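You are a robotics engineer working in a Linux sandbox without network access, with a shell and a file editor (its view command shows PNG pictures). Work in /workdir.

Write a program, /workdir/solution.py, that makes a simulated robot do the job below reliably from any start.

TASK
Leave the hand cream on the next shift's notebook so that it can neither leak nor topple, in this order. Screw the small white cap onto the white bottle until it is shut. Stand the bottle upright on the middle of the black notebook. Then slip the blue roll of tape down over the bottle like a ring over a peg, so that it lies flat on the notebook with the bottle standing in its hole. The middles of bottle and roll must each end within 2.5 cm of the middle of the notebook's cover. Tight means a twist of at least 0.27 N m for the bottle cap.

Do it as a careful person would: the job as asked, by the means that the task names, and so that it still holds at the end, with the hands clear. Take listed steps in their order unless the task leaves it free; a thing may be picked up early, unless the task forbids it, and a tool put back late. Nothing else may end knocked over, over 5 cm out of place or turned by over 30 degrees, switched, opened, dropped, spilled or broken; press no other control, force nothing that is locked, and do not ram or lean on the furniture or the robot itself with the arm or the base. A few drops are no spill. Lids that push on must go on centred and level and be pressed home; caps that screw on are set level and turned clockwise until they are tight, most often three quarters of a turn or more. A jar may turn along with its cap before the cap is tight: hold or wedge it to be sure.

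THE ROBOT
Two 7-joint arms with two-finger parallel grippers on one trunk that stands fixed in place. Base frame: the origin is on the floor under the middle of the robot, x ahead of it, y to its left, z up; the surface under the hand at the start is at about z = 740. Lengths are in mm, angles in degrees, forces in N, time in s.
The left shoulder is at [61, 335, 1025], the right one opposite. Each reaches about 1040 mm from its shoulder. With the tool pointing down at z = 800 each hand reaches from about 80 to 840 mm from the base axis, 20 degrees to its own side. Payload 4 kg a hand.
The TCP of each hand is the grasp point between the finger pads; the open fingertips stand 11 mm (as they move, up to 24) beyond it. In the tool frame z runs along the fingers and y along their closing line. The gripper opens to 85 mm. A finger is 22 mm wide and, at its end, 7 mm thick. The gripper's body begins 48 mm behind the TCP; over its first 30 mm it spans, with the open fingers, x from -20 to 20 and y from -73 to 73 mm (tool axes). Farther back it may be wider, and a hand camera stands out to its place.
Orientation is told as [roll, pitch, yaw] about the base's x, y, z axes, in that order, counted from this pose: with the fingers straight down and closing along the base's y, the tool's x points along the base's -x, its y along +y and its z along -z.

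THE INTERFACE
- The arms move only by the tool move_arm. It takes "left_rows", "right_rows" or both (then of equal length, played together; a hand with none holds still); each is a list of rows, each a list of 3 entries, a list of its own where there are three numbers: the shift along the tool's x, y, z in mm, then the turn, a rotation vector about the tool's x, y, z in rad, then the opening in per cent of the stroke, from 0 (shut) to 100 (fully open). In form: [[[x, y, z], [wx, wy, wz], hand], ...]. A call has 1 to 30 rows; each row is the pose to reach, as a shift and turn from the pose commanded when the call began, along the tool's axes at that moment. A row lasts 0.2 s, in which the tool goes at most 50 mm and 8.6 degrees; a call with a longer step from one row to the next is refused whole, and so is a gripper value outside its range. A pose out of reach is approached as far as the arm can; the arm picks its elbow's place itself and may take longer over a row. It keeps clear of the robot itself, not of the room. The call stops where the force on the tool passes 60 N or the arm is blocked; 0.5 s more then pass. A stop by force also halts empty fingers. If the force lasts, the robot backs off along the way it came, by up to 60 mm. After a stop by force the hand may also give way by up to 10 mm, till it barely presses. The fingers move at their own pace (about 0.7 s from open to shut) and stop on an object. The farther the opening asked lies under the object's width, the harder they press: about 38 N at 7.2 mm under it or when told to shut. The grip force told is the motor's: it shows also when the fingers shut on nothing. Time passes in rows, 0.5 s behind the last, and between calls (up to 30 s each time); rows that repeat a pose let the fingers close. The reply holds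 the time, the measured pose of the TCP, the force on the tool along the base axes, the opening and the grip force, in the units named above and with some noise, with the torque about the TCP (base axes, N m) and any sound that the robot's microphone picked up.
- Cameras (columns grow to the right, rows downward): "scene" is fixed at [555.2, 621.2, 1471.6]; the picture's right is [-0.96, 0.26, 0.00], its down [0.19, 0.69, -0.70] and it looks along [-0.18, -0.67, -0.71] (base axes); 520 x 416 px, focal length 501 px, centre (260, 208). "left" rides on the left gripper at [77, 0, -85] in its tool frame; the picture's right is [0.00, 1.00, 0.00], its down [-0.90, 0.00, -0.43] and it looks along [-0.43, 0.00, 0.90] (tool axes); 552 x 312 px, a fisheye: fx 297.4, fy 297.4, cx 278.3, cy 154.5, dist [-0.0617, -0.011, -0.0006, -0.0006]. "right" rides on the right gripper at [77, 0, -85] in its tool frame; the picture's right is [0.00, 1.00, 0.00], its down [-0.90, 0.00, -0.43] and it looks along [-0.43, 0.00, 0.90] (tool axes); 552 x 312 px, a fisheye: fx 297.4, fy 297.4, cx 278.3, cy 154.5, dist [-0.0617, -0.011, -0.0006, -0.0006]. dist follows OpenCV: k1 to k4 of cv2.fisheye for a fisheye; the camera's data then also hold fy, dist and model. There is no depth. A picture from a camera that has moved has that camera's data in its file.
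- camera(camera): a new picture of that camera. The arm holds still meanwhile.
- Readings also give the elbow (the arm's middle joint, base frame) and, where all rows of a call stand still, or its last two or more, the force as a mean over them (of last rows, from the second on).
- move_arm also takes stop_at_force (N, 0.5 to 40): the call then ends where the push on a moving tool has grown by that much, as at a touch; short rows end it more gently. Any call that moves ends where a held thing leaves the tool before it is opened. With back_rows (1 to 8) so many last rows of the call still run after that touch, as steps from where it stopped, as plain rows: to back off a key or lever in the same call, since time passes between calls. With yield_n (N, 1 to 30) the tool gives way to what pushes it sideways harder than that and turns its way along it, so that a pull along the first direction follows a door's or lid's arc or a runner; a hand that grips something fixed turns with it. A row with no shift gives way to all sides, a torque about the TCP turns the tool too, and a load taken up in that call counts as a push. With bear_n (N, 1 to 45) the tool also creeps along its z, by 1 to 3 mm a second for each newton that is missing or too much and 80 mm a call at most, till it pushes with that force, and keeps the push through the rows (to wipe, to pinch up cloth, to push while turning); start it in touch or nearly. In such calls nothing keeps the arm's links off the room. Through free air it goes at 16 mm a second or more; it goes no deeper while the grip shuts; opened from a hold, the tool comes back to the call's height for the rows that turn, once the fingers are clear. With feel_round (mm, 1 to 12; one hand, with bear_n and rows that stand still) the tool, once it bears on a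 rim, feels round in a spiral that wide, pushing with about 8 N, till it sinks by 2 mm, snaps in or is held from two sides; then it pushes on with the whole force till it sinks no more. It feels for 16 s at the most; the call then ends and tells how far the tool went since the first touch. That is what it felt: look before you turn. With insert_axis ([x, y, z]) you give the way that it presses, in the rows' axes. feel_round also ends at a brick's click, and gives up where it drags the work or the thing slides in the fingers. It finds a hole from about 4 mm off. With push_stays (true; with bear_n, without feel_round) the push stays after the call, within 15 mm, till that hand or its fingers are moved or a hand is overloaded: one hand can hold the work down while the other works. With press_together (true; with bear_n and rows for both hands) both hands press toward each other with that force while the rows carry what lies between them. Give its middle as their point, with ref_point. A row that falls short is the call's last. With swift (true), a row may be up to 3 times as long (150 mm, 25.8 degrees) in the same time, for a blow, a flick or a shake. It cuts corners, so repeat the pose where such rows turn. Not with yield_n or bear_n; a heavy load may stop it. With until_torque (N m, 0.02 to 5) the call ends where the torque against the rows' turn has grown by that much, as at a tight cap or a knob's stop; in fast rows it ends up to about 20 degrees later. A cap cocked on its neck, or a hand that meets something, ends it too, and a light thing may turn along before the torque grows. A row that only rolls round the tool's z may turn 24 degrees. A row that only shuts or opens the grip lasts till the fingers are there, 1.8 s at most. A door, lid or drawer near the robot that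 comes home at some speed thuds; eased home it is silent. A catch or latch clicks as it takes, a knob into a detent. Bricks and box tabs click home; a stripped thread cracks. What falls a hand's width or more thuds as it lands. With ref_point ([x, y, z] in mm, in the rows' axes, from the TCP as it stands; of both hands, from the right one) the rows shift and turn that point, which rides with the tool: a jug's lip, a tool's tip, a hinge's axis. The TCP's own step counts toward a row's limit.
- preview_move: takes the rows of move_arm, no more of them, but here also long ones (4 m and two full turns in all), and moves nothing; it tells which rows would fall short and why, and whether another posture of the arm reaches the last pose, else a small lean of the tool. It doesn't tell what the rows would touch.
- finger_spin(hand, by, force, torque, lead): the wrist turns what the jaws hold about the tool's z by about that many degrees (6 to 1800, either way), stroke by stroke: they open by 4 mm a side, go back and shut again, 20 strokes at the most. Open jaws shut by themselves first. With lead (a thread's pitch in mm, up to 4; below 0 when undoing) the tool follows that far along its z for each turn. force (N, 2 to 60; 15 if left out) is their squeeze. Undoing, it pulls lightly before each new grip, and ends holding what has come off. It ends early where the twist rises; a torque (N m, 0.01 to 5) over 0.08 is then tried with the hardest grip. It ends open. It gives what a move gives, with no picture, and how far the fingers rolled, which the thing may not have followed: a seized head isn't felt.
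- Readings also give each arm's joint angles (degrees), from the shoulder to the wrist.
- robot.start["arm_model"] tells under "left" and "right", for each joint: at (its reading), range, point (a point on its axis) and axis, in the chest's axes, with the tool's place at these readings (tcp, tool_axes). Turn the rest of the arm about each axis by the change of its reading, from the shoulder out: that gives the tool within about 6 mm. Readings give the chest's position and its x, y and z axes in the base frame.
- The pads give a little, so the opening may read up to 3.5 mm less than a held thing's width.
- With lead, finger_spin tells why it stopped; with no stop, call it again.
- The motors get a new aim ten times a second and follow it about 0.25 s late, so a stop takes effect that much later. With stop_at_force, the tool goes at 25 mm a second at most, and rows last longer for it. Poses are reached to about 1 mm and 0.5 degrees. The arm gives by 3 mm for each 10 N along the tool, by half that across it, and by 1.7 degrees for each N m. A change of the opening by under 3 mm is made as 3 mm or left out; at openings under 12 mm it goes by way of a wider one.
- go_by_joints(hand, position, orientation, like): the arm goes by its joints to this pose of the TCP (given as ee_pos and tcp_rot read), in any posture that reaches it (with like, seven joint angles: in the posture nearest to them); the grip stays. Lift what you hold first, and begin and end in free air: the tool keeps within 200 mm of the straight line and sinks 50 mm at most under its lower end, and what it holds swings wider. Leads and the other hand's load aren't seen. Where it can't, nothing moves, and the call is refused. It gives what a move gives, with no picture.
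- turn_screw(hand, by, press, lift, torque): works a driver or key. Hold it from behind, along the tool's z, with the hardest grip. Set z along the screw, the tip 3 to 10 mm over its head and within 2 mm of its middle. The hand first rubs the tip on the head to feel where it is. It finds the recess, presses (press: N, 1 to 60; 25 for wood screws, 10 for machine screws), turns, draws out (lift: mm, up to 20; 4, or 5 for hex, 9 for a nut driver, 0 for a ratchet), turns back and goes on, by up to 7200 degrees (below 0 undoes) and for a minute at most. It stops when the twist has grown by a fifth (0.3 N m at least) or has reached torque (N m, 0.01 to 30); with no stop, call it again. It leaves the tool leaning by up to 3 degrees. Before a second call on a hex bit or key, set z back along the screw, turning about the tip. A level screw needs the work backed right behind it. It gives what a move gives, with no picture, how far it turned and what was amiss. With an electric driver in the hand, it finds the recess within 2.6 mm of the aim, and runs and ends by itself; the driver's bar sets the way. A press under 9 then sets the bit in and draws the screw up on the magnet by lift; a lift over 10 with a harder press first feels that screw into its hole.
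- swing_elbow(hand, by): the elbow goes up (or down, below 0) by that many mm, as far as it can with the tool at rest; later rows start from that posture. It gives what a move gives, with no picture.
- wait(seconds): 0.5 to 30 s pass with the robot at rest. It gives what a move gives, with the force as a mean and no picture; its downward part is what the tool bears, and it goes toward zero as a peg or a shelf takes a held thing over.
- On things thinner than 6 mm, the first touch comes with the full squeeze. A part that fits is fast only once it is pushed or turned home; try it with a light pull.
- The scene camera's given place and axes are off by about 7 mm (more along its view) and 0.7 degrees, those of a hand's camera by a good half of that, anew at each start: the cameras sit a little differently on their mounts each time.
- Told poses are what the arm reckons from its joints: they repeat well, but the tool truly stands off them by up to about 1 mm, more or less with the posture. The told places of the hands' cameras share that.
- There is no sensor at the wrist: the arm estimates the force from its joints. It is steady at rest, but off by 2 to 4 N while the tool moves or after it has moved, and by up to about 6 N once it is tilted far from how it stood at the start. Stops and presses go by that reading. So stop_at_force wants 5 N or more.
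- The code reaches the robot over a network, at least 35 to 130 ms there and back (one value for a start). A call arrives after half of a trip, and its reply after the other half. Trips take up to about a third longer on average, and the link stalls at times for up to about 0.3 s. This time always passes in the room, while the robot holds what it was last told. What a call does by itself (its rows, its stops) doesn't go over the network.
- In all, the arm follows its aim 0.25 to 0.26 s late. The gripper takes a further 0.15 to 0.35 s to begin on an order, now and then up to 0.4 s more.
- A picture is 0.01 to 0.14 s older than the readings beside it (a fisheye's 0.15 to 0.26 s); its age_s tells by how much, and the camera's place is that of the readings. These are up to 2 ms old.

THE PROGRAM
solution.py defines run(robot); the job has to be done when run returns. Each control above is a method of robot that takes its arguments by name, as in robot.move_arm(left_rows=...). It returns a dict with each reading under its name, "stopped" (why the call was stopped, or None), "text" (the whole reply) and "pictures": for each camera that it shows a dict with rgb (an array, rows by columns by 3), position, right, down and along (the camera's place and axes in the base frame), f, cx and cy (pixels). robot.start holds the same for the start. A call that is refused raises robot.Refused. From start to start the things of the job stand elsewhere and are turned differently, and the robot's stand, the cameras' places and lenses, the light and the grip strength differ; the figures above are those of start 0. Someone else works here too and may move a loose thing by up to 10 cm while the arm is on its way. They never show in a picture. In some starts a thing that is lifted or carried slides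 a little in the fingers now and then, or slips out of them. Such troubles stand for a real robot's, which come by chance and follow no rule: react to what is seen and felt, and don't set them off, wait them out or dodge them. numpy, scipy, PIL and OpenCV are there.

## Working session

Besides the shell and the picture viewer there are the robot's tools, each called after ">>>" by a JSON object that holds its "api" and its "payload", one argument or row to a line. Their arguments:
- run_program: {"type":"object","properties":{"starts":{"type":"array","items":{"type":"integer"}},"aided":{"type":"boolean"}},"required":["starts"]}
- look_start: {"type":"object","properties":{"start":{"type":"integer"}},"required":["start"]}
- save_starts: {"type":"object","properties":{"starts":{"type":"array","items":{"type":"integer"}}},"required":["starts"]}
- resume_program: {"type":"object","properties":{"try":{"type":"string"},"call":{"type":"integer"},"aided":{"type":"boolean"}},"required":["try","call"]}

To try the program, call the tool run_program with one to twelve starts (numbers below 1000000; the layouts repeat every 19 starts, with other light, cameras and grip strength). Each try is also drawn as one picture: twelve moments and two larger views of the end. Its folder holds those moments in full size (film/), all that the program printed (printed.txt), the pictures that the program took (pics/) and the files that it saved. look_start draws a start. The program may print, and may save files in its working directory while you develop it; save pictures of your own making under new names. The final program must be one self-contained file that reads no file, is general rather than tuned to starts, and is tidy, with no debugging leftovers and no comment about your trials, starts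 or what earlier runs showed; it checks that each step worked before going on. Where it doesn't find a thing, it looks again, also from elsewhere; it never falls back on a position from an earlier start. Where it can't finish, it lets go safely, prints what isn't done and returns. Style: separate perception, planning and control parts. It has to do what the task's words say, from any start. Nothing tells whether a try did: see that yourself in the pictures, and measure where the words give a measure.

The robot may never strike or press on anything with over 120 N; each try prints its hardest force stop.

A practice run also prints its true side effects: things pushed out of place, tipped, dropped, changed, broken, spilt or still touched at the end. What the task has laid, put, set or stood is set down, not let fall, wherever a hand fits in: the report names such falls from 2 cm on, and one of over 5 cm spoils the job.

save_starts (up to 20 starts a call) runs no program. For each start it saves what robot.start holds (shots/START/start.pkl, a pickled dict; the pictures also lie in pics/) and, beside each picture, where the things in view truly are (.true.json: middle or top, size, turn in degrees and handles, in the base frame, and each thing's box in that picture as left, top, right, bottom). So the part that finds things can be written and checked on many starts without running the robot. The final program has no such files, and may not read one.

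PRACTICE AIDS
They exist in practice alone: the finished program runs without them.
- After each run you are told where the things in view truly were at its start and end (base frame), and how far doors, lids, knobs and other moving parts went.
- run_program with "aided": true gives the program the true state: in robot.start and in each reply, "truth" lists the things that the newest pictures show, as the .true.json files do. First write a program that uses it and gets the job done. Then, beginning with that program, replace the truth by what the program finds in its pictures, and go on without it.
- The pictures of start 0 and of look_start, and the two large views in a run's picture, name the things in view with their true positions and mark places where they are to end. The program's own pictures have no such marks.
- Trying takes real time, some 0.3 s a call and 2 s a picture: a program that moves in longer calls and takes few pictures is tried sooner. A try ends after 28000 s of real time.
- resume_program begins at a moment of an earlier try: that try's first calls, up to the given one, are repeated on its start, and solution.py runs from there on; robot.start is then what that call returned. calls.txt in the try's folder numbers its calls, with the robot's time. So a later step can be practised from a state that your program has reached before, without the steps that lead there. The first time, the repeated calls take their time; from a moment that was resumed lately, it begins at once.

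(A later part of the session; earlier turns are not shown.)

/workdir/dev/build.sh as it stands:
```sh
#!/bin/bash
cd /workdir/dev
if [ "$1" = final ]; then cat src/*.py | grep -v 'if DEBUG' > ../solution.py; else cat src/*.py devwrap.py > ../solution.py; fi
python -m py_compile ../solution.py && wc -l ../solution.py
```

```bash
cd /workdir/dev && cat src/3_control.py
```

```text
# ----------------------------------------------------------------------------------
# Control
# ----------------------------------------------------------------------------------

FULL_OPENING, EMPTY_GAP = 85.0, 8.0
ROW_TIME = 0.2
MOST_ROWS = 30
HELD_GAPS = {"cap": (26.0, 32.0), "bottle": (33.5, 40.0), "roll": (14.0, 25.0)}


@dataclass
class Load:
    """A thing in a hand."""
    name: str
    rest: Pose              # the hand's pose in which it can be put back
    refuge: Pose            # the same for the nearest place, should it slide
    foot: np.ndarray        # from the TCP, along the tool's axes
    travel_z: float
    has_slid: bool = False


class Rig:
    """The robot's calls, and its newest readings."""

    def __init__(self, robot):
        self.robot = robot
        self.readings = dict(robot.start)

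    def call(self, name, **arguments):
        try:
            reply = getattr(self.robot, name)(**arguments)
        except self.robot.Refused as refusal:
            raise Setback(f"{name} was refused: {refusal}") from refusal
        self.readings.update(reply)
        return reply


class Arm:
    """One arm.  Rows count from the commanded pose, so that pose is kept track of here."""

    def __init__(self, rig, hand, chain):
        self.rig, self.hand, self.chain = rig, hand, chain
        self.opening = FULL_OPENING
        self.load = None
        self.take_measured_pose()

    def reading(self, name):
        return np.array(self.rig.readings[f"{self.hand}_{name}"], float)

    @property
    def tcp(self):
        return self.reading("ee_pos")

    @property
    def axes(self):
        return tool_axes(self.reading("tcp_rot"))

    @property
    def joints(self):
        return self.reading("joint angles")

    @property
    def gap(self):
        return float(self.reading("finger_gap"))

    @property
    def pose(self):
        return pose_of(self.aim_point, self.aim_axes)

    def balls(self):
        return self.chain.balls(self.joints, self.gap)

    def holds(self, name):
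        """Whether the shut fingers have something as wide as this thing between them."""
        least, most = HELD_GAPS[name]
        return self.opening == 0.0 and least <= self.gap <= most

    @property
    def load_foot(self):
        return self.tcp + self.axes @ self.load.foot

    @property
    def twist(self):
        """The torque on the tool about the vertical."""
        return float(self.reading("moment")[2])

    def take_measured_pose(self):
        self.aim_point, self.aim_axes = self.tcp, self.axes

    def row(self, pose):
        shift = self.aim_axes.T @ (pose.point - self.aim_point)
        turn = Rotation.from_matrix(self.aim_axes.T @ pose.axes).as_rotvec()
        return [shift.tolist(), turn.tolist(), 100.0 * self.opening / FULL_OPENING]

    def still_row(self):
        return [[0.0] * 3, [0.0] * 3, 100.0 * self.opening / FULL_OPENING]

    def play(self, rows, **options):
        return self.rig.call("move_arm", **{f"{self.hand}_rows": rows}, **options)["stopped"]

    def follow(self, poses, **options):
        """Passes through the poses, one a row; returns why it was stopped, or None."""
        for first in range(0, len(poses), MOST_ROWS):
            part = poses[first:first + MOST_ROWS]
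            stopped = self.play([self.row(pose) for pose in part], **options)
            if stopped:
                self.take_measured_pose()
                return stopped
            self.aim_point, self.aim_axes = part[-1].point, part[-1].axes
        return None

    def line(self, goal, speed, turn_speed=28.0):
        """Poses along the straight line to the goal, starting and ending gently."""
        start = self.pose
        turn = Rotation.from_matrix(start.axes.T @ goal.axes).magnitude()
        duration = max(np.linalg.norm(goal.point - start.point) / speed, math.degrees(turn) / turn_speed)
        count = math.ceil(duration / ROW_TIME + 1e-6)
        steps = np.r_[0.4, np.ones(count), 0.4] if count > 2 else np.ones(count)
        return [start.toward(goal, share) for share in np.cumsum(steps) / steps.sum()]

    def glide(self, goal, speed=150.0):
        """Goes straight to the goal through free air."""
        if np.allclose(goal.point, self.aim_point, atol=0.3) and np.allclose(goal.axes, self.aim_axes, atol=0.01):
            return
        stopped = self.follow(self.line(goal, speed) + [goal])
        if stopped:
            raise Setback(f"the {self.hand} hand was {stopped}")
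        if np.linalg.norm(self.tcp - goal.point) > 8.0:
            raise Setback(f"the {self.hand} hand fell short of {goal.point.round()}")

    def touch(self, goal, force=6.0, speed=12.0):
        """Creeps toward the goal; tells whether it met something on the way."""
        start = self.pose
        if self.follow(self.line(goal, speed), stop_at_force=force) is None:
            return False
        way = goal.point - start.point
        self.aim_point = start.point + way * ((self.tcp - start.point) @ way) / (way @ way)
        self.aim_axes = start.axes
        return True

    def by_joints(self, postures):
        for posture in postures:
            point, axes = self.chain.forward(posture)[:2]
            angles = Rotation.from_matrix(axes @ FINGERS_DOWN).as_euler("xyz", degrees=True)
            reply = self.rig.call("go_by_joints", hand=self.hand, position=point.tolist(),
                                  orientation=angles.tolist(), like=posture.tolist())
            self.aim_point, self.aim_axes = point, axes
            if reply["stopped"]:
                self.take_measured_pose()
                raise Setback(f"the {self.hand} hand was {reply['stopped']}")

    def set_opening(self, opening):
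        if opening != self.opening:
            self.opening = float(min(opening, FULL_OPENING))
            self.play([self.still_row()])

    def feel_round(self):
        """Feels round on a rim until what the hand holds sinks over it."""
        self.play([self.still_row()] * 3, bear_n=8.0, feel_round=5.0)
        self.take_measured_pose()
```

```bash
cd /workdir/dev && cat src/4_job.py; cat devwrap.py
```

```text
# ----------------------------------------------------------------------------------
# The job
# ----------------------------------------------------------------------------------

SEEN_BY = {"left": ("notebook", "bottle", "cap", "roll"), "right": ("roll",)}
MOST_SETBACKS = 20
WALL_MARGIN = 10.0
CLEAR_Z = TABLE_Z + 160.0
SEAT_HEIGHT = NECK_HEIGHT - 7.3 + CAP_GRIP_HEIGHT   # of the TCP, as the threads meet
THREAD_PITCH = 3.0
FIRM_TWIST, LASTING_TWIST = 0.48, 0.35
CAP_LIFT = 110.0
BOTTLE_STAGE = 15.0     # so short that a bottle that slides down is not dragged over
SLIDE_TOLERANCE = {"cap": 2.0, "bottle": 3.0, "roll": 7.0}


class Job:
    def __init__(self, robot):
        self.rig, self.scene = Rig(robot), Scene()
        chest = np.array(robot.start["chest position"])
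        chains = {hand: Chain(robot.start["arm_model"][hand], chest) for hand in SEEN_BY}
        self.planner = Planner(chains, self.scene)
        self.arms = {hand: Arm(self.rig, hand, chain) for hand, chain in chains.items()}
        self.left, self.right = self.arms["left"], self.arms["right"]
        self.mounts = {}

    def work(self):
        """Takes the steps in order; after a setback it starts again from what is then seen."""
        self.measure_table()
        for _ in range(MOST_SETBACKS):
            try:
                self.let_go()
                self.search()
                if "left" not in self.mounts:
                    self.calibrate()
                if not self.scene.cap_tight:
                    self.shut_bottle()
                    self.stand_bottle()
                elif not self.scene.bottle_placed():
                    self.stand_bottle()
                if not self.scene.roll_placed():
                    self.ring_bottle()
                return
            except Setback as setback:
                print(f"Trying again: {setback}.")
        raise Unfinished("there were too many setbacks")

    def undone(self):
        steps = {"the cap is not screwed tight": self.scene.cap_tight,
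                 "the bottle does not stand on the middle of the notebook": self.scene.bottle_placed(),
                 "the roll does not lie round the bottle": self.scene.roll_placed()}
        return [step for step, done in steps.items() if not done]

    # Looking

    def view(self, arm, picture=None):
        picture = picture or self.rig.call("camera", camera=arm.hand)["pictures"][arm.hand]
        blockers = np.r_[self.left.balls(), self.right.balls()]
        return View(picture, self.mounts.get(arm.hand, np.zeros(6)), blockers)

    def loose_things(self, arm):
        """The things on the table that this hand's camera can tell."""
        held = [each.load.name for each in self.arms.values() if each.load]
        return [name for name in SEEN_BY[arm.hand]
                if name not in held and not (name == "cap" and self.scene.cap_on)]

    def look(self, arm, *wanted):
        """Measures the wanted things and notes others that have moved; names those it found."""
        view, found = self.view(arm), set()
        for name in self.loose_things(arm):
            sighting = find(view, name, self.scene)
            if sighting is None:
                continue
            known = self.scene.places.get(name)
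            news = known is None or (sighting.score > 0.85 and distance(known, sighting.foot) > 15.0)
            if name in wanted or news:
                self.scene.note(name, sighting.foot, sighting.turn, sighting.lie)
                found.add(name)
        return found

    def lose(self, name):
        self.scene.places.pop(name, None)
        return Setback(f"the {name} is not where it was")

    def measure(self, arm, name, tolerance):
        """The thing's exact place, which must be about where it was taken to be."""
        known = self.scene.places[name]
        if name not in self.look(arm, name):
            raise self.lose(name)
        if distance(known, self.scene.places[name]) > tolerance:
            raise Setback(f"the {name} has moved")
        return self.scene.places[name]

    def watch(self, target, height, right_poses=(), skip=0, views=SIDE_VIEWS):
        """Brings the left camera over the target, out of the way of these right-hand poses."""
        other = np.concatenate([self.right.balls(), *self.planner.sweep(right_poses)])
        poses = islice(self.planner.viewpoints(target, height, other, views), skip, skip + 5)
        if not any(self.try_travel(self.left, pose) for pose in poses):
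            raise Setback(f"the left hand has no view of {target.round()}")

    def inspect(self, *names):
        """Measures things that lie together from above, and from other sides if need be."""
        missing = set(names)
        for skip in (0, 2, 3):
            first = self.scene.places[names[0]]
            self.watch(first + 20.0 * UP, 300.0 if "notebook" in names else 230.0, skip=skip)
            missing -= self.look(self.left, *missing)
            if not missing:
                return
        raise self.lose(missing.pop())

    def inspect_cap(self):
        """Tells from straight above how the cap has come to lie."""
        self.watch(self.scene.places["cap"], 240.0, views=TOP_VIEWS)
        self.measure(self.left, "cap", 45.0)

    def measure_table(self):
        """Finds the wall behind the table before either hand goes anywhere."""
        pictures = self.rig.robot.start["pictures"]
        walls = [find_wall(self.view(arm, pictures[hand])) for hand, arm in self.arms.items()]
        safe = max(self.left.tcp[0], self.right.tcp[0]) + 200.0
        self.scene.wall = min((wall for wall in walls if wall), default=safe) - WALL_MARGIN

    def search(self):
        """Looks over the table, from one station after another, for the things not known."""
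        for hand, pose in self.planner.stations():
            arm = self.arms[hand]
            if any(name not in self.scene.places for name in self.loose_things(arm)):
                if self.try_travel(arm, pose):
                    self.look(arm)
        missing = [name for name in self.loose_things(self.left) if name not in self.scene.places]
        if missing:
            raise Unfinished(f"the {' and the '.join(missing)} could not be found")

    def calibrate(self):
        """Finds how the left camera sits on its hand, by looking at the cap from all round."""
        views, feet = [], []
        self.inspect("cap")
        for pose in self.planner.mount_views(self.right.balls()):
            self.travel(self.left, pose)
            views.append(self.view(self.left))
            feet.append(track(views[-1], "cap", self.scene.places["cap"], 14.0))
            if feet[-1] is None:
                raise self.lose("cap")
        mount = fit_mount(views, feet) if len(views) > 1 else None
        if mount is None:
            raise Setback("the views of the cap do not agree")
        self.mounts["left"] = mount

    # Moving and gripping

    def travel(self, arm, goal):
        other = (self.right if arm is self.left else self.left).balls()
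        spare = [arm.load.name] if arm.load else []
        arm.by_joints(self.planner.route(arm.hand, arm.joints, goal, arm.gap, spare, other))

    def try_travel(self, arm, goal):
        try:
            self.travel(arm, goal)
        except NoWay:
            return False
        return True

    def make_way(self, right_poses):
        """Takes the left hand aside if it is near these poses of the right one."""
        sweep = np.concatenate([self.right.balls(), *self.planner.sweep(right_poses)])
        if ball_gap(self.left.balls(), sweep) < 15.0 and not any(
                self.try_travel(self.left, pose) for pose in self.planner.parkings(sweep)):
            raise Setback("the left hand cannot get out of the way")

    def withdraw(self):
        """Takes the right hand back to its own side of the table."""
        rests = (pose for hand, pose in self.planner.stations() if hand == "right")
        if not any(self.try_travel(self.right, pose) for pose in rests):
            raise Setback("the right hand cannot withdraw")

    def grip(self, arm, name):
        arm.set_opening(0.0)
        if not arm.holds(name):
            raise self.lose(name)
        foot = (self.scene.places[name] - arm.tcp) @ arm.axes
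        arm.load = Load(name, arm.pose, arm.pose, foot, arm.pose.point[2])

    def load_seen(self, arm, reach):
        """Where the hand's camera sees the foot of what the hand holds, or None."""
        return track(self.view(arm), top_of(arm.load.name, self.scene), arm.load_foot, reach)

    def check_hold(self, arm):
        """Makes sure, by feel and by sight, that the load still lies as it was picked up."""
        load = arm.load
        if load.has_slid:
            return
        seen = self.load_seen(arm, SLIDE_TOLERANCE[load.name]) if arm.holds(load.name) else None
        if seen is None or distance(seen, arm.load_foot) > SLIDE_TOLERANCE[load.name]:
            load.rest, load.has_slid = load.refuge, True
            raise Setback(f"the {load.name} has slid in the fingers")

    def lift(self, arm, z):
        """Notes how the load lies in the fingers, and raises it to its travelling height."""
        load, seen = arm.load, self.load_seen(arm, 6.0)
        if seen is None:
            raise Setback(f"the {load.name} does not lie in the fingers as it should")
        load.foot, load.travel_z = (seen - arm.tcp) @ arm.axes, z
        if arm is self.right:
            self.make_way([arm.pose.at_height(z)])
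        arm.glide(arm.pose.at_height(z), 60.0)

    def carry(self, arm, goal):
        """Takes the load to its travelling height and over the goal."""
        load, z = arm.load, arm.load.travel_z
        if arm is self.right:
            self.make_way(level_run(arm.pose, goal, z))
        arm.glide(arm.pose.at_height(z), 60.0)
        stages = math.ceil(distance(arm.tcp, goal.point) / BOTTLE_STAGE) if load.name == "bottle" else 1
        for pose in level_run(arm.pose, goal, z, stages + 1)[1:]:
            if arm is self.left:
                self.travel(arm, pose)
            else:
                arm.glide(pose, 90.0)
            under = foot_in(pose)
            if load.name == "bottle" and self.planner.bottle_room(under) > 8.0:
                load.refuge = side_grip(at_height(under, self.scene.surface(under)), pose.azimuth)
            self.check_hold(arm)

    def set_down(self, arm, rest):
        """Lowers the load until it is felt to stand."""
        name = arm.load.name
        if arm.touch(rest.shifted(10.0 * UP), speed=25.0):
            if arm.holds(name) and arm.tcp[2] > rest.point[2] + 20.0 and not arm.load.has_slid:
                raise Setback(f"the {name} met something on its way down")
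        elif not arm.touch(rest.shifted(-12.0 * UP)) and not arm.load.has_slid:
            raise Setback(f"the {name} found nothing to stand on")
        arm.load.rest = arm.load.refuge = arm.pose
        if not arm.holds(name) and not arm.load.has_slid:
            arm.load.has_slid = True
            raise Setback(f"the {name} has slid in the fingers")

    def release(self, arm):
        """Opens the hand, draws it back along its fingers and raises it."""
        if arm.opening == 0.0:
            arm.set_opening(arm.gap + (7.0 if arm.load and arm.load.name == "roll" else 25.0))
        arm.load = None
        rise = max(self.scene.surface(arm.tcp) + 82.0 - arm.tcp[2], 0.0)
        back = arm.pose.drawn_back(rise / math.sin(math.radians(arm.pose.dip)))
        clear = back.at_height(max(back.point[2], CLEAR_Z))
        if arm is self.right:
            self.make_way([back, clear])
        arm.glide(back, 50.0)
        arm.glide(clear)
        if arm is self.left:
            arm.set_opening(FULL_OPENING)

    def let_go(self):
        """Puts down whatever the hands hold, and takes them clear of the table."""
        for arm in self.arms.values():
            load = arm.load
            if load and arm.gap > EMPTY_GAP:
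                if distance(arm.tcp, load.rest.point) > 4.0:
                    self.carry(arm, load.rest)
                if arm.tcp[2] > load.rest.point[2] + 4.0:
                    self.set_down(arm, load.rest)
                self.scene.note(load.name, at_height(arm.load_foot, self.scene.surface(arm.load_foot)))
            if load and arm.gap <= EMPTY_GAP:
                self.lose(load.name)
            self.release(arm)

    # Shutting the bottle

    def hold_bottle(self):
        """The right hand takes the bottle from the side while the left camera watches."""
        self.withdraw()
        self.inspect("bottle")
        foot, grip = self.scene.places["bottle"], self.planner.bottle_grip()
        back = grip.drawn_back(SIDE_APPROACH)
        hover = back.shifted(60.0 * UP)
        self.watch(foot + 40.0 * UP, 250.0, [hover, grip])
        self.travel(self.right, hover)
        self.right.set_opening(FULL_OPENING)
        for pose, speed in ((back, 120.0), (grip.drawn_back(45.0), 80.0), (grip, 50.0)):
            if not bottle_has_stayed(self.view(self.left), self.scene):
                raise self.lose("bottle")
            self.right.glide(pose, speed)
        self.grip(self.right, "bottle")
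        if "right" not in self.mounts:
            mount = shifted_mount(self.view(self.right), top_of("bottle", self.scene), foot)
            if mount is None:
                raise self.lose("bottle")
            self.mounts["right"] = mount

    def shut_bottle(self):
        if self.scene.cap_handled and not self.scene.cap_on:
            self.withdraw()
            self.inspect_cap()
        self.hold_bottle()
        if self.planner.capping_ease(self.scene.places["bottle"], self.right.pose) < 0.0:
            foot, hold = self.planner.capping_place(self.right.pose)
            self.lift(self.right, self.planner.bottle_lift(self.scene.places["bottle"], foot))
            self.carry(self.right, hold)
            self.set_down(self.right, hold)
            self.scene.note("bottle", foot)
        self.right_cap()
        seat = self.find_seat()
        if not self.scene.cap_on:
            self.fetch_cap()
            self.seat_cap(seat)
        self.screw_cap(seat)

    def right_cap(self):
        """Tips a cap that has fallen over, a quarter turn at a time, until it is upright."""
        left, closed_side = self.left, None
        for _ in range(4):
            if self.scene.cap_lie == "upright":
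                return
            run = self.planner.cap_tipping(self.right.balls(), closed_side)
            if run is None:
                raise Setback("the left hand cannot tip the cap where it lies")
            hover, take, *swing, put = run
            closed_side = put.azimuth if self.scene.cap_lie == "upside down" else None
            self.travel(left, hover)
            left.set_opening(52.0)
            left.glide(take.drawn_back(22.0), 100.0)
            self.take_cap(take)
            foot = self.scene.places.pop("cap")
            left.load = None
            for pose in (*swing, put.shifted(12.0 * UP)):
                left.glide(pose, 60.0)
            left.touch(put.shifted(-8.0 * UP))
            self.release(left)
            self.scene.note("cap", foot)
            self.inspect_cap()
        raise Setback("the cap does not come upright")

    def take_cap(self, grip):
        self.scene.cap_handled = True
        if self.left.touch(grip, force=8.0, speed=25.0) and self.left.tcp[2] > grip.point[2] + 3.0:
            raise self.lose("cap")
        self.grip(self.left, "cap")

    def find_seat(self):
        """The left hand's pose on the held bottle's axis, at the start of a stroke."""
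        foot, azimuth = self.scene.places["bottle"], self.right.pose.azimuth
        self.travel(self.left, Pose(foot + (NECK_HEIGHT + 65.0) * UP, azimuth))
        axis = track(self.view(self.left), top_of("bottle", self.scene), foot, 8.0)
        if axis is None:
            raise self.lose("bottle")
        self.scene.note("bottle", axis)
        return Pose(axis + SEAT_HEIGHT * UP, azimuth + STROKE[0])

    def fetch_cap(self):
        left, grip = self.left, self.planner.cap_grip(self.right.balls())
        if grip is None:
            raise Setback("the left hand cannot take the cap where it lies")
        self.travel(left, grip.shifted(CAP_LIFT * UP))
        left.set_opening(52.0)
        for tolerance, rise in ((20.0, 35.0), (6.0, 22.0)):
            grip = replace(grip, point=self.measure(left, "cap", tolerance) + CAP_GRIP_HEIGHT * UP)
            left.glide(grip.shifted(rise * UP), 100.0)
        self.take_cap(grip)
        self.lift(left, grip.point[2] + CAP_LIFT)

    def seat_cap(self, seat):
        """Sets the cap level on the neck, allowing for where it lies in the fingers."""
        left, ahead = self.left, heading(seat.azimuth)
        self.carry(left, seat)
        aim = seat.shifted(((left.tcp - left.load_foot) @ ahead) * ahead)
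        left.glide(aim.shifted(16.0 * UP), 50.0)
        touched = left.touch(aim.shifted(-7.0 * UP), force=7.0)
        if touched and left.tcp[2] > seat.point[2] + 4.0:
            left.feel_round()
        if not touched or not left.holds("cap") or left.tcp[2] > seat.point[2] + 4.0:
            raise Setback("the cap did not go over the neck")
        left.set_opening(38.0)
        left.load, self.scene.cap_on = None, True
        del self.scene.places["cap"]

    def screw_cap(self, seat):
        """Turns the cap stroke by stroke until the two hands feel a firm twist between them."""
        left, right, turned, twists = self.left, self.right, 0.0, [0.0]

        def pose(stroke):
            return seat.turned(-stroke).shifted(-turned / 360.0 * THREAD_PITCH * UP)

        while turned < 720.0:
            left.set_opening(38.0)
            left.glide(pose(0.0), 60.0)
            idle, stroke = (left.twist - right.twist) / 2.0, 0.0
            left.set_opening(0.0)
            if not left.holds("cap"):
                self.scene.cap_on = False
                raise self.lose("cap")
            while stroke < STROKE[0] - STROKE[1]:
                step = 5.0 if twists[-1] > 0.2 else 15.0
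                stroke, turned = stroke + step, turned + step
                left.glide(pose(stroke))
                twists.append((left.twist - right.twist) / 2.0 - idle)
                if DEBUG: print("twist", turned, round(twists[-1], 2))
                if is_tight(twists):
                    self.scene.cap_tight = True
                    self.release(left)
                    return
        raise Unfinished("the cap does not come tight")

    # Standing it on the notebook, and ringing it

    def stand_bottle(self):
        right = self.right
        if right.load is None:
            self.hold_bottle()
        middle = self.scene.places["notebook"] + BOOK_HEIGHT * UP
        self.lift(right, self.planner.bottle_lift(self.scene.places["bottle"], middle))
        for _ in range(3):
            hold = self.planner.bottle_placing(right.pose, middle)
            self.carry(right, hold)
            self.watch(middle + 30.0 * UP, 260.0, [hold.drawn_back(SIDE_APPROACH).at_height(CLEAR_Z)])
            aimed, middle = middle, self.measure(self.left, "notebook", math.inf) + BOOK_HEIGHT * UP
            if distance(aimed, middle) < 20.0:
                break
        hold = side_grip(middle, hold.azimuth)
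        self.carry(right, hold)
        self.set_down(right, hold)
        self.scene.note("bottle", middle)
        self.release(right)
        self.withdraw()
        self.inspect("notebook", "bottle")
        if not self.scene.bottle_placed():
            raise Setback("the bottle is off the middle of the notebook")

    def fetch_roll(self, side, take):
        """Takes the roll by its wall."""
        right = self.right
        self.travel(right, take.shifted(120.0 * UP))
        right.set_opening(45.0)
        for tolerance, standoff in ((20.0, ROLL_APPROACH), (8.0, 50.0)):
            take = roll_grip(self.measure(right, "roll", tolerance), take.azimuth, side)
            right.glide(take.drawn_back(standoff), 100.0)
        if right.touch(take, force=8.0, speed=25.0) and right.tcp[2] > take.point[2] + 4.0:
            raise self.lose("roll")
        self.grip(right, "roll")

    def ring_bottle(self):
        right, foot = self.right, self.scene.places["bottle"]
        side, take, lay = self.planner.roll_transfer()
        lay = lay.shifted(-side * ROLL_OFF_CENTRE * heading(lay.azimuth + 90.0))
        z = lay.point[2] + ROLL_LIFT
        self.make_way([*level_run(take, lay, z), take, lay])
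        self.fetch_roll(side, take)
        self.lift(right, z)
        self.carry(right, lay)
        if not shows_lid(self.view(right), foot):
            raise self.lose("bottle")
        self.set_down(right, lay)
        self.scene.note("roll", foot)
        self.release(right)
        self.withdraw()
        self.inspect("notebook", "bottle", "roll")
        if self.undone():
            raise Setback(" and ".join(self.undone()))


def is_tight(twists):
    """Single readings are rough, so it takes a high one or a run of fairly high ones."""
    return twists[-1] >= FIRM_TWIST or np.sum(twists[-8:]) >= 8 * LASTING_TWIST


def run(robot):
    job = Job(robot)
    try:
        job.work()
    except (Unfinished, Setback) as trouble:
        print(f"Stopping: {trouble}.")
        try:
            job.let_go()
        except Setback as setback:
            print(f"The hands are not clear: {setback}.")
        print(f"Not done: {'; '.join(job.undone()) or 'the last check'}.")
    else:
        print(f"Done: the cap is tight, the bottle stands {job.scene.apart('bottle', 'notebook'):.0f} mm "
              f"and the roll lies {job.scene.apart('roll', 'notebook'):.0f} mm from the notebook's middle.")


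# ================= development wrapper (not part of the final program) =================
import pickle, traceback, builtins, inspect as _insp
DEBUG=True
np.set_printoptions(precision=1,suppress=True,linewidth=200)
NAMES={'hand cream bottle':'bottle','bottle cap':'cap','masking tape':'roll','notebook':'notebook'}
LOG=open('log.txt','w'); CALLS=[]; SHOTS=[]; KNOWN={}
def print(*a):
    t=' '.join(map(str,a)); LOG.write(t+'\n'); LOG.flush()
    if t.startswith(('Trying','Stopping','Done','Not done','The hands','FAILED','Traceback','SUM')): builtins.print(t[:110] if t.startswith('Trying') else t)
def where(): return '>'.join(f.function for f in _insp.stack(0)[::-1] if f.frame.f_locals.get('self').__class__ is Job and f.function!='work')
_call=Rig.call
def call(self,name,**a):
    w=where()
    try: r=_call(self,name,**a)
    except Setback as e: print('  REFUSED',w,name,e); raise
    rd={k:v for k,v in self.readings.items() if k.startswith(('left_','right_','time'))}
    CALLS.append(dict(name=name,where=w,args={k:v for k,v in a.items()},read=rd,stopped=r.get('stopped')))
    for t in r.get('truth') or []:
        n=NAMES[t['name']]; o=KNOWN.get(n); KNOWN[n]=t
        if o and (np.abs(np.array(o['centre'])-t['centre']).max()>1.5 or abs(o['tilt']-t['tilt'])>1): print('      T',n,t['centre'],'tilt',t['tilt'],'yaw',t['yaw'])
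    if name=='camera':
        SHOTS.append(dict(tag=w,n=len(CALLS),hand=a['camera'],pic=dict(r['pictures'][a['camera']]),truth=dict(KNOWN),read=rd,mount=JOB.mounts.get(a['camera'],np.zeros(6)),scene=pickle.loads(pickle.dumps(JOB.scene.__dict__))))
        print(len(CALLS),'PIC',len(SHOTS)-1,a['camera'],w)
    elif name!='wait':
        h='left' if ('left_rows' in a or a.get('hand')=='left') else 'right'
        extra=[l for l in r['text'].split('\n') if not l.startswith(('left_','right_','chest','time','left joints','right joints','stopped'))]
        print(len(CALLS),w,name[:2],h[0],r.get('time'),r.get(h+'_ee_pos'),r.get(h+'_tcp_rot'),'F',r.get(h+'_wrist_force'),'gap',r.get(h+'_finger_gap'),'q',[round(v) for v in r.get(h+'_joint angles')],r['stopped'] or '',extra or '')
    return r
Rig.call=call
_note=Scene.note
def note(self,name,foot,turn=0.0,lie='upright'):
    _note(self,name,foot,turn,lie); print('    note',name,foot,*([lie,round(turn)] if lie!='upright' else []),*(['err',foot[:2]-KNOWN[name]['centre'][:2]] if name in KNOWN else []))
Scene.note=note
_init=Job.__init__
def init(self,robot):
    global JOB; JOB=self; _init(self,robot)
Job.__init__=init
_run=run
def run(robot):
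    for t in robot.start.get('truth') or []: KNOWN[NAMES[t['name']]]=t
    try: _run(robot)
    except Exception: print('FAILED',traceback.format_exc())
    print('SUM calls',len(CALLS),'pics',len(SHOTS),'time',JOB.rig.readings['time'],'wall',JOB.scene.wall,'mount',JOB.mounts.get('left'),JOB.mounts.get('right'))
    pickle.dump(SHOTS,open('shots.pkl','wb')); pickle.dump(CALLS,open('calls.pkl','wb'))
```

```bash
cd /workdir/dev && ./build.sh && export OMP_NUM_THREADS=1 OPENBLAS_NUM_THREADS=1 && sed -n 1,200p mock.py | head -150 && (timeout 500 python mock.py 0 19 2>&1 | tail -22 | cut -c1-200)
```

```text
1628 ../solution.py
import pickle,json,glob,time,sys,traceback
DEBUG=False
import os; FALL=bool(os.environ.get('FALL'))
exec(''.join(open(f).read() for f in sorted(glob.glob('src/*.py'))))
np.set_printoptions(precision=0,suppress=True,linewidth=200)
N={'hand cream bottle':'bottle','bottle cap':'cap','masking tape':'roll','notebook':'notebook'}
_View=View
class View(_View):
    def __init__(s,picture,mount,blockers):
        picture=dict(picture); s.picture=picture
        small=dict(picture,f=picture['f']/4,fy=picture['fy']/4,cx=picture['cx']/4,cy=picture['cy']/4)
        s.camera=Camera(small,mount); s.free_depth=s.depth_of(blockers,(78,138)); s.maps={'one':np.ones((78,138))}
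def seen(view,name,scene):
    sh=shape_of(name,scene); t=W.T.places[name]; P,n=sh.outline(view.camera.eye,t[None],W.T.book_turn)
    return np.isfinite(view.sample('one',P-sh.band*n)*view.sample('one',P+sh.band*n)).mean()
def find(view,name,scene):
    f=seen(view,name,scene)
    return Sighting(W.T.places[name].copy(),W.T.cap_turn%180 if name=='cap' else W.T.book_turn,min(1,f/.75),1,W.T.cap_lie if name=='cap' else 'upright') if f>.6 else None
def shows_lid(v,f): return True
def shifted_mount(*a): return np.zeros(6)
def bottle_has_stayed(view,scene,name='bottle',tol=7):
    f=seen(view,name,scene); W.vis.append((round(f,2),name))
    return f>.3 and distance(W.T.places[name],scene.places[name])<tol
def track(view,name,foot,reach): return foot
def fit_mount(v,f): W.ncal=len(v); return np.zeros(6)
def find_wall(v): return W.T.wall+4
class World:
    Refused=type('Refused',(Exception,),{})
    def __init__(s,k,seed=None):
        s.start=st=pickle.load(open(f'../shots/{k%19}/start.pkl','rb')); T={}
        for f in glob.glob(f'../shots/{k%19}/pics/*.true.json'):
            for t in json.load(open(f))['things']: T[N[t['name']]]=t
        wall=835 if T['cap']['centre'][0]>540 else 785
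        s.T=Scene(wall,{n:at_height(t['centre'],740) for n,t in T.items()},T['notebook']['yaw'])
        if k>=19:
            rng=np.random.default_rng(k); n=list(T)[rng.integers(4)]; n=sorted(T)[k//19%4]; R={'cap':15,'bottle':19,'roll':56,'notebook':115}
            for _ in range(200):
                p=s.T.places[n]+rng.uniform(60,100)*heading(rng.uniform(0,360))
                if wall-600+R[n]+10<p[0]<wall-R[n]-20 and all(distance(p,q)>R[n]+R[m]+20 for m,q in s.T.places.items() if m!=n): s.T.places[n]=p; break
        s.ch={h:Chain(st['arm_model'][h],np.array(st['chest position'])) for h in('left','right')}
        s.q={h:np.array(st[h+'_joint angles']) for h in s.ch}; s.gap={h:85. for h in s.ch}; s.held={h:None for h in s.ch}
        s.pose={h:(np.array(st[h+'_ee_pos']),tool_axes(st[h+'_tcp_rot'])) for h in s.ch}; s.turn=0; s.n=0; s.pics=0; s.vis=[]; s.worst=(99,); s.arm=(99,); s.mar=(99,); s.hops=0
        s.drop=FALL; s.rng=np.random.default_rng(k); s.tips=0
        s.init={n:p.copy() for n,p in s.T.places.items()}
    def reply(s,stopped=None):
        r={'stopped':stopped,'text':''}; s.n+=1
        for h in s.ch:
            p,a=s.pose[h]; r.update({h+'_ee_pos':p,h+'_tcp_rot':Rotation.from_matrix(a@FINGERS_DOWN).as_euler('xyz',degrees=True),h+'_joint angles':s.q[h],h+'_finger_gap':s.gap[h],h+'_moment':[0,0,(1 if h=='left' else -1)*max(0,s.turn-245)*.02],h+'_grasp_force':30,h+'_wrist_force':[0,0,0]})
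        return r
    def check(s,h):
        import inspect; w=lambda:'>'.join(f.function for f in inspect.stack(0)[::-1] if f.frame.f_locals.get('self').__class__ is Job and f.function!='work')
        B={k:s.ch[k].balls(s.q[k],s.gap[k]) for k in s.ch}; b=B[h]; c=(s.T.wall-b[:,0]-b[:,3]).min()
        if c<s.worst[0]: s.worst=(round(c),w())
        if not (s.held['right']=='bottle' and h=='left' and distance(s.pose['left'][0],s.T.places['bottle'])<10):
            c=ball_gap(B['left'],B['right'])
            if c<s.arm[0]: s.arm=(round(c),w())
        m=np.minimum(s.q[h]-s.ch[h].low,s.ch[h].high-s.q[h]).min()
        if m<s.mar[0]: s.mar=(round(m),w())
    def setpose(s,h,p,a):
        if s.held[h] and not (s.held[h]=='cap' and s.T.cap_on):
            p0,a0=s.pose[h]; n=s.held[h]; s.T.places[n]=p+a@a0.T@(s.T.places[n]-p0)
        elif s.held[h]: s.turn-=math.degrees(Rotation.from_matrix(a@s.pose[h][1].T).as_rotvec()[2])
        s.pose[h]=(p,a); s.check(h)
    def go_by_joints(s,hand,position,orientation,like):
        s.hops+=1
        for q in np.linspace(s.q[hand],like,5)[1:]: s.q[hand]=q; s.setpose(hand,*s.ch[hand].forward(q)[:2])
        return s.reply()
    def move_arm(s,left_rows=None,right_rows=None,stop_at_force=None,**k):
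        h,rows=('left',left_rows) if left_rows else ('right',right_rows); p0,a0=s.pose[h]; last=np.zeros(6); assert len(rows)<=30
        for sh,tu,op in rows:
            assert np.linalg.norm(sh-last[:3])<=50 and np.linalg.norm(tu-last[3:])<=math.radians(8.6),(sh,tu); last=np.r_[sh,tu]
            p,a=p0+a0@sh,a0@Rotation.from_rotvec(tu).as_matrix(); n=s.held[h]
            if stop_at_force and n and not (n=='cap' and s.T.cap_lie!='upright'):
                z=s.T.places[n][2]+p[2]-s.pose[h][0][2]; fl=s.T.surface(s.T.places[n])
                if n=='cap' and s.T.apart('cap','bottle')<5: fl=s.T.places['bottle'][2]+75.7
                if z<fl: s.setpose(h,p+(fl-z)*UP,a); s.T.cap_on|=n=='cap' and fl>800; return s.reply('stopped by touch')
            class P_: point=p; axes=a; dip=90
            q=s.ch[h].solve(P_,s.q[h])
            if q is None or s.ch[h].margin(q)<-8: raise RuntimeError(f'unreachable {h} {p} {q}')
            s.q[h]=q; s.setpose(h,p,a); s.gap[h]=op*.85
            if n=='cap' and s.drop and p[2]>860:
                s.drop=False; s.held[h]=None; s.gap[h]=0; s.T.cap_lie=['upside down','on edge'][s.rng.integers(2)]; s.T.cap_turn=s.rng.uniform(0,360)
                while 1:
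                    c=at_height(p+s.rng.normal(0,35,3),740)
                    if distance(c,s.T.places['bottle'])>36 and s.T.beyond_book(c)>16: break
                s.T.places['cap']=s.init['cap']=c; s.init['bottle']=s.T.places['bottle']; s.init['lie']=(s.T.cap_lie=='on edge',s.T.cap_turn); return s.reply('left the tool')
            if op==0 and not n: s.az=pose_of(p,a).azimuth
            if op>0 and n=='cap' and s.T.cap_lie!='upright':
                s.tips+=1; s.T.places['cap']=at_height(s.T.places['cap'],740)
                if s.T.cap_lie=='upside down': s.T.cap_lie,s.T.cap_turn='on edge',pose_of(p,a).azimuth
                else: s.T.cap_lie='upright' if heading(s.az)@heading(s.T.cap_turn)>0 else 'upside down'
            if op==0:
                if not n:
                    n=min(('cap',) if h=='left' else('bottle','roll'),key=lambda n:abs(distance(s.T.places[n],p)-{'roll':46}.get(n,5))); s.held[h]=n
                s.gap[h]={'cap':29.3,'bottle':37,'roll':20}[n]
            else: s.held[h]=None
        return s.reply()
    def wait(s,seconds): return s.reply()
    def camera(s,camera):
        p,a=s.pose[camera]; s.pics+=1
        return {'pictures':{camera:dict(s.start['pictures'][camera],position=p+a@CAMERA_PLACE,right=a@[0,1,0],down=a@[-.902,0,-.431],along=a@[-.431,0,.902])}}
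def one(k):
    global W; W=World(k); t=time.time(); out=[]
    globals()['print']=lambda *a: out.append(' '.join(map(str,a)))
    try: run(W)
    except Exception: out.append(traceback.format_exc()[-600:])
    del globals()['print']
    out=[o for o in out[FALL:] if 'cannot tip' not in o or len(out)>3]; ok=len(out)==1 and out[0].startswith('Done')
    bad=[f"{n} {v}" for n,v,l in(('wall',W.worst,6),('arm',W.arm,6),('joint',W.mar,3),('vis',min(W.vis,default=(1,)),.5)) if v[0]<l]
    return ok and not bad,f"{k} n{W.n} {' '.join(bad)} "+('' if ok else ' | '.join(dict.fromkeys(o.replace('Trying again: ','').replace('the ','')[-200:] for o in out if not o.startswith(('Not done','Stopping: there were')))))[:260]+(' '+' '.join(f"{n[0]}{p[0]:.0f},{p[1]:.0f}" for n,p in W.init.items()))
if __name__=='__main__':
    from multiprocessing import Pool
    ks=range(int(sys.argv[1]),int(sys.argv[2])) if len(sys.argv)>2 else eval(sys.argv[1]); bad=0
    for ok,t in Pool(2).imap(one,ks):
        bad+=not ok
        if (not ok and bad<=14) or len(sys.argv)>3: print(t[:400],flush=True)
    print('bad',bad,'of',len(ks))
bad 0 of 19
```

```bash
cd /workdir/dev && export OMP_NUM_THREADS=1 OPENBLAS_NUM_THREADS=1 && (timeout 560 python mock.py 19 171 2>&1 | tail -16 | cut -c1-260)
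```

```text
106 n135  right hand has no clear way to [489. 283. 887.]. | Done: cap is tight, bottle stands 0 mm and roll lies 7 mm from notebook's middle. b583,300 n329,-18 r515,-425 c587,203
bad 1 of 152
```

>>> {"api": "run_program", "payload": {
  "starts": [22,28,40,43],
  "aided": true
}}

```text
start 22: the program ran to its end; ended at 348 s after 225 calls; force stops 0; side effects: none; picture: runs/011_start22/film.png
truly, at the start (base frame, mm): hand cream bottle middle [462.0, 147.0, 781.0], turned -89.0 degrees; notebook middle [576.0, -96.0, 746.0], turned -122.0 degrees; masking tape middle [452.0, -526.0, 752.0], turned 156.0 degrees; bottle cap middle [510.0, 220.0, 747.0], turned 90.0 degrees
truly, at the end (base frame, mm): hand cream bottle middle [574.0, -93.0, 794.0], turned -101.0 degrees; notebook middle [576.0, -96.0, 746.0], turned -122.0 degrees; masking tape middle [582.0, -93.0, 765.0], turned -157.0 degrees; bottle cap middle [574.0, -93.0, 833.0], turned -143.0 degrees
Trying again: the left hand was stopped in row 10 (left hand): the held thing left the tool; the commanded pos
Trying again: the right hand was stopped in row 12 (right hand): the held thing left the tool; the commanded p
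Done: the cap is tight, the bottle stands 3 mm and the roll lies 7 mm from the notebook's middle.
SUM calls 225 pics 60 time 348.2 wall 770.0 mount [ 2.9  0.  -5.5 -0.   0.1  0. ] [ 0.3 -0.1 -0.7  0.   0.   0. ]

start 28: the program ran to its end; ended at 281 s after 189 calls; force stops 0; side effects: none; picture: runs/011_start28/film.png
truly, at the start (base frame, mm): hand cream bottle middle [459.0, 190.0, 781.0], turned 99.0 degrees; notebook middle [483.0, -123.0, 746.0], turned 132.0 degrees; masking tape middle [643.0, -383.0, 752.0], turned -43.0 degrees; bottle cap middle [510.0, 270.0, 747.0], turned 90.0 degrees
truly, at the end (base frame, mm): hand cream bottle middle [486.0, -123.0, 794.0], turned 99.0 degrees; notebook middle [483.0, -123.0, 746.0], turned 132.0 degrees; masking tape middle [495.0, -125.0, 765.0], turned -1.0 degrees; bottle cap middle [486.0, -123.0, 833.0], turned -130.0 degrees
Trying again: the right hand was stopped in row 7 (right hand): the held thing left the tool; the commanded po
Done: the cap is tight, the bottle stands 3 mm and the roll lies 12 mm from the notebook's middle.
SUM calls 189 pics 52 time 281.2 wall 758.0 mount [ -4.7   6.7 -11.2  -0.1  -0.1  -0.3] [-0.1  0.1 -0.2  0.   0.   0. ]

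start 40: the program ran to its end; ended at 266 s after 190 calls; force stops 0; side effects: none; picture: runs/011_start40/film.png
truly, at the start (base frame, mm): hand cream bottle middle [362.0, 358.0, 781.0], turned 48.0 degrees; notebook middle [645.0, 110.0, 746.0], turned 71.0 degrees; masking tape middle [403.0, -449.0, 752.0], turned -95.0 degrees; bottle cap middle [510.0, 320.0, 747.0], turned 90.0 degrees
truly, at the end (base frame, mm): hand cream bottle middle [639.0, 112.0, 794.0], turned 30.0 degrees; notebook middle [645.0, 110.0, 746.0], turned 71.0 degrees; masking tape middle [649.0, 111.0, 765.0], turned -62.0 degrees; bottle cap middle [639.0, 112.0, 833.0], turned -162.0 degrees
Done: the cap is tight, the bottle stands 7 mm and the roll lies 4 mm from the notebook's middle.
SUM calls 190 pics 52 time 265.7 wall 774.0 mount [ 2.8 -1.  -9.   0.   0.1 -0.1] [-2.8 -0.6  0.3  0.   0.   0. ]

start 43: the program ran to its end; ended at 343 s after 235 calls; force stops 0; side effects: none; picture: runs/011_start43/film.png
truly, at the start (base frame, mm): hand cream bottle middle [594.0, 236.0, 781.0], turned -138.0 degrees; notebook middle [456.0, -220.0, 746.0], turned 8.0 degrees; masking tape middle [282.0, -300.0, 752.0], turned -6.0 degrees; bottle cap middle [510.0, 270.0, 747.0], turned 90.0 degrees
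truly, at the end (base frame, mm): hand cream bottle middle [455.0, -213.0, 794.0], turned -109.0 degrees; notebook middle [456.0, -220.0, 746.0], turned 8.0 degrees; masking tape middle [463.0, -215.0, 765.0], turned -2.0 degrees; bottle cap middle [455.0, -213.0, 833.0], turned 169.0 degrees
Trying again: the bottle has slid in the fingers.
Trying again: the roll is not where it was.
Trying again: the roll is not where it was.
Done: the cap is tight, the bottle stands 8 mm and the roll lies 7 mm from the notebook's middle.
SUM calls 235 pics 70 time 342.4 wall 770.0 mount [-0.4  0.5 -4.  -0.  -0.  -0. ] [-2.1 -4.4  6.7  0.   0.   0. ]
```

```bash
cd /workdir/runs/011_start43 && ls && cat ../../dev/lg.sh && grep -n -E "Trying|note|track|  T " log.txt | tail -70 | cut -c1-150
```

```text
calls.pkl
calls.txt
film
film.png
log.txt
pics
printed.txt
shots.pkl
solution.py
#!/bin/bash
# lg.sh run from to [width]
awk -v a=$2 -v b=$3 '/^[0-9]+ /{n=$1} n>=a&&n<=b' ../runs/$1/log.txt | sed -E "s/ q \[[^]]*\]//; s/\[\"(left|right) joints allow[^\"]*\",? ?//; s/; the commanded pose.*//; s/(shut_bottle|stand_bottle|ring_bottle)>//; s/try_travel>//; s/\.0([],])/\1/g; s/, /,/g" | grep -v 'travel go [lr].*[0-9] *$' | cut -c1-${4:-170}
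273:      T cap [507.0, -47.0, 850.0] tilt 0 yaw 161.0
276:track lid [0.6 1.  0. ] 0.84
277:      T bottle [503.0, -61.0, 812.0] tilt 0 yaw -116.0
278:      T cap [503.0, -61.0, 850.0] tilt 0 yaw 162.0
281:track lid [0.6 1.  0. ] 0.83
282:      T bottle [499.0, -75.0, 812.0] tilt 0 yaw -116.0
283:      T cap [499.0, -75.0, 850.0] tilt 0 yaw 163.0
286:track lid [0.5 1.1 0. ] 0.86
287:      T bottle [494.0, -90.0, 812.0] tilt 0 yaw -115.0
288:      T cap [494.0, -89.0, 850.0] tilt 0 yaw 164.0
291:track lid [0.4 1.1 0. ] 0.87
292:      T bottle [490.0, -104.0, 812.0] tilt 0 yaw -114.0
293:      T cap [490.0, -103.0, 850.0] tilt 0 yaw 164.0
296:track lid [0.8 1.2 0. ] 0.87
297:      T bottle [487.0, -118.0, 812.0] tilt 0 yaw -113.0
298:      T cap [487.0, -117.0, 850.0] tilt 0 yaw 165.0
301:track lid [0.1 1.4 0. ] 0.86
302:      T bottle [482.0, -132.0, 812.0] tilt 0 yaw -113.0
303:      T cap [482.0, -132.0, 850.0] tilt 0 yaw 166.0
306:track lid [0.4 1.1 0. ] 0.85
307:      T bottle [479.0, -146.0, 812.0] tilt 0 yaw -112.0
308:      T cap [479.0, -145.0, 850.0] tilt 0 yaw 167.0
311:track lid [0.5 1.6 0. ] 0.86
312:      T bottle [475.0, -160.0, 812.0] tilt 0 yaw -111.0
313:      T cap [475.0, -160.0, 850.0] tilt 0 yaw 168.0
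316:track lid [0.5 1.5 0. ] 0.84
317:      T bottle [470.0, -174.0, 812.0] tilt 0 yaw -110.0
318:      T cap [470.0, -173.0, 850.0] tilt 0 yaw 168.0
321:track lid [0.7 1.5 0. ] 0.84
322:      T bottle [466.0, -188.0, 812.0] tilt 0 yaw -109.0
323:      T cap [466.0, -188.0, 850.0] tilt 0 yaw 169.0
326:track lid [0.5 1.3 0. ] 0.84
327:      T bottle [462.0, -202.0, 812.0] tilt 0 yaw -108.0
328:      T cap [462.0, -202.0, 850.0] tilt 0 yaw 170.0
331:track lid [0.6 0.8 0. ] 0.86
332:      T bottle [458.0, -216.0, 812.0] tilt 0 yaw -108.0
333:      T cap [458.0, -216.0, 850.0] tilt 0 yaw 171.0
336:track lid [0.8 0.9 0. ] 0.85
339:    note notebook [ 458.  -215.9  740. ] err [2.  4.1]
342:track lid [0.7 1.1 0. ] 0.85
343:      T bottle [458.0, -215.0, 804.0] tilt 0 yaw -108.0
344:      T cap [458.0, -215.0, 842.0] tilt 0 yaw 171.0
346:      T bottle [457.0, -215.0, 795.0] tilt 0 yaw -108.0
347:      T cap [457.0, -215.0, 833.0] tilt 0 yaw 171.0
349:    note bottle [ 458.  -215.9  753. ] err [ 1.  -0.9]
356:    note notebook [ 457.8 -217.7  740. ] err [1.8 2.3]
357:    note bottle [ 456.9 -212.5  753. ] err [-0.1  2.5]
363:    note roll [ 282.2 -301.6  740. ] err [ 0.2 -1.6]
366:Trying again: the roll is not where it was.
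371:    note roll [ 281.5 -300.8  740. ] err [-0.5 -0.8]
374:    note roll [ 282.4 -301.8  740. ] err [ 0.4 -1.8]
377:Trying again: the roll is not where it was.
382:    note roll [ 281.4 -300.6  740. ] err [-0.6 -0.6]
385:    note roll [ 282.  -301.7  740. ] err [ 0.  -1.7]
388:    note roll [ 282.4 -300.9  740. ] err [ 0.4 -0.9]
391:      T roll [281.0, -303.0, 753.0] tilt 1 yaw -3.0
394:track roll [-0.8 -3.2  0. ] 0.96
395:      T roll [281.0, -304.0, 875.0] tilt 1 yaw -3.0
397:      T roll [463.0, -215.0, 874.0] tilt 1 yaw -3.0
400:track roll [-0.3  0.3  0. ] 0.95
403:      T roll [463.0, -216.0, 776.0] tilt 1 yaw -3.0
405:      T bottle [456.0, -213.0, 794.0] tilt 0 yaw -107.0
406:      T roll [463.0, -215.0, 766.0] tilt 1 yaw -3.0
407:      T cap [456.0, -213.0, 833.0] tilt 0 yaw 172.0
409:    note roll [ 456.9 -212.5  753. ] err [-6.1  2.5]
410:      T cap [454.0, -212.0, 833.0] tilt 1 yaw 169.0
418:    note notebook [ 457.9 -219.3  740. ] err [1.9 0.7]
419:    note bottle [ 454.4 -212.5  753. ] err [-0.6  0.5]
420:    note roll [ 462.7 -214.6  753. ] err [-0.3  0.4]
421:Done: the cap is tight, the bottle stands 8 mm and the roll lies 7 mm from the notebook's middle.
```

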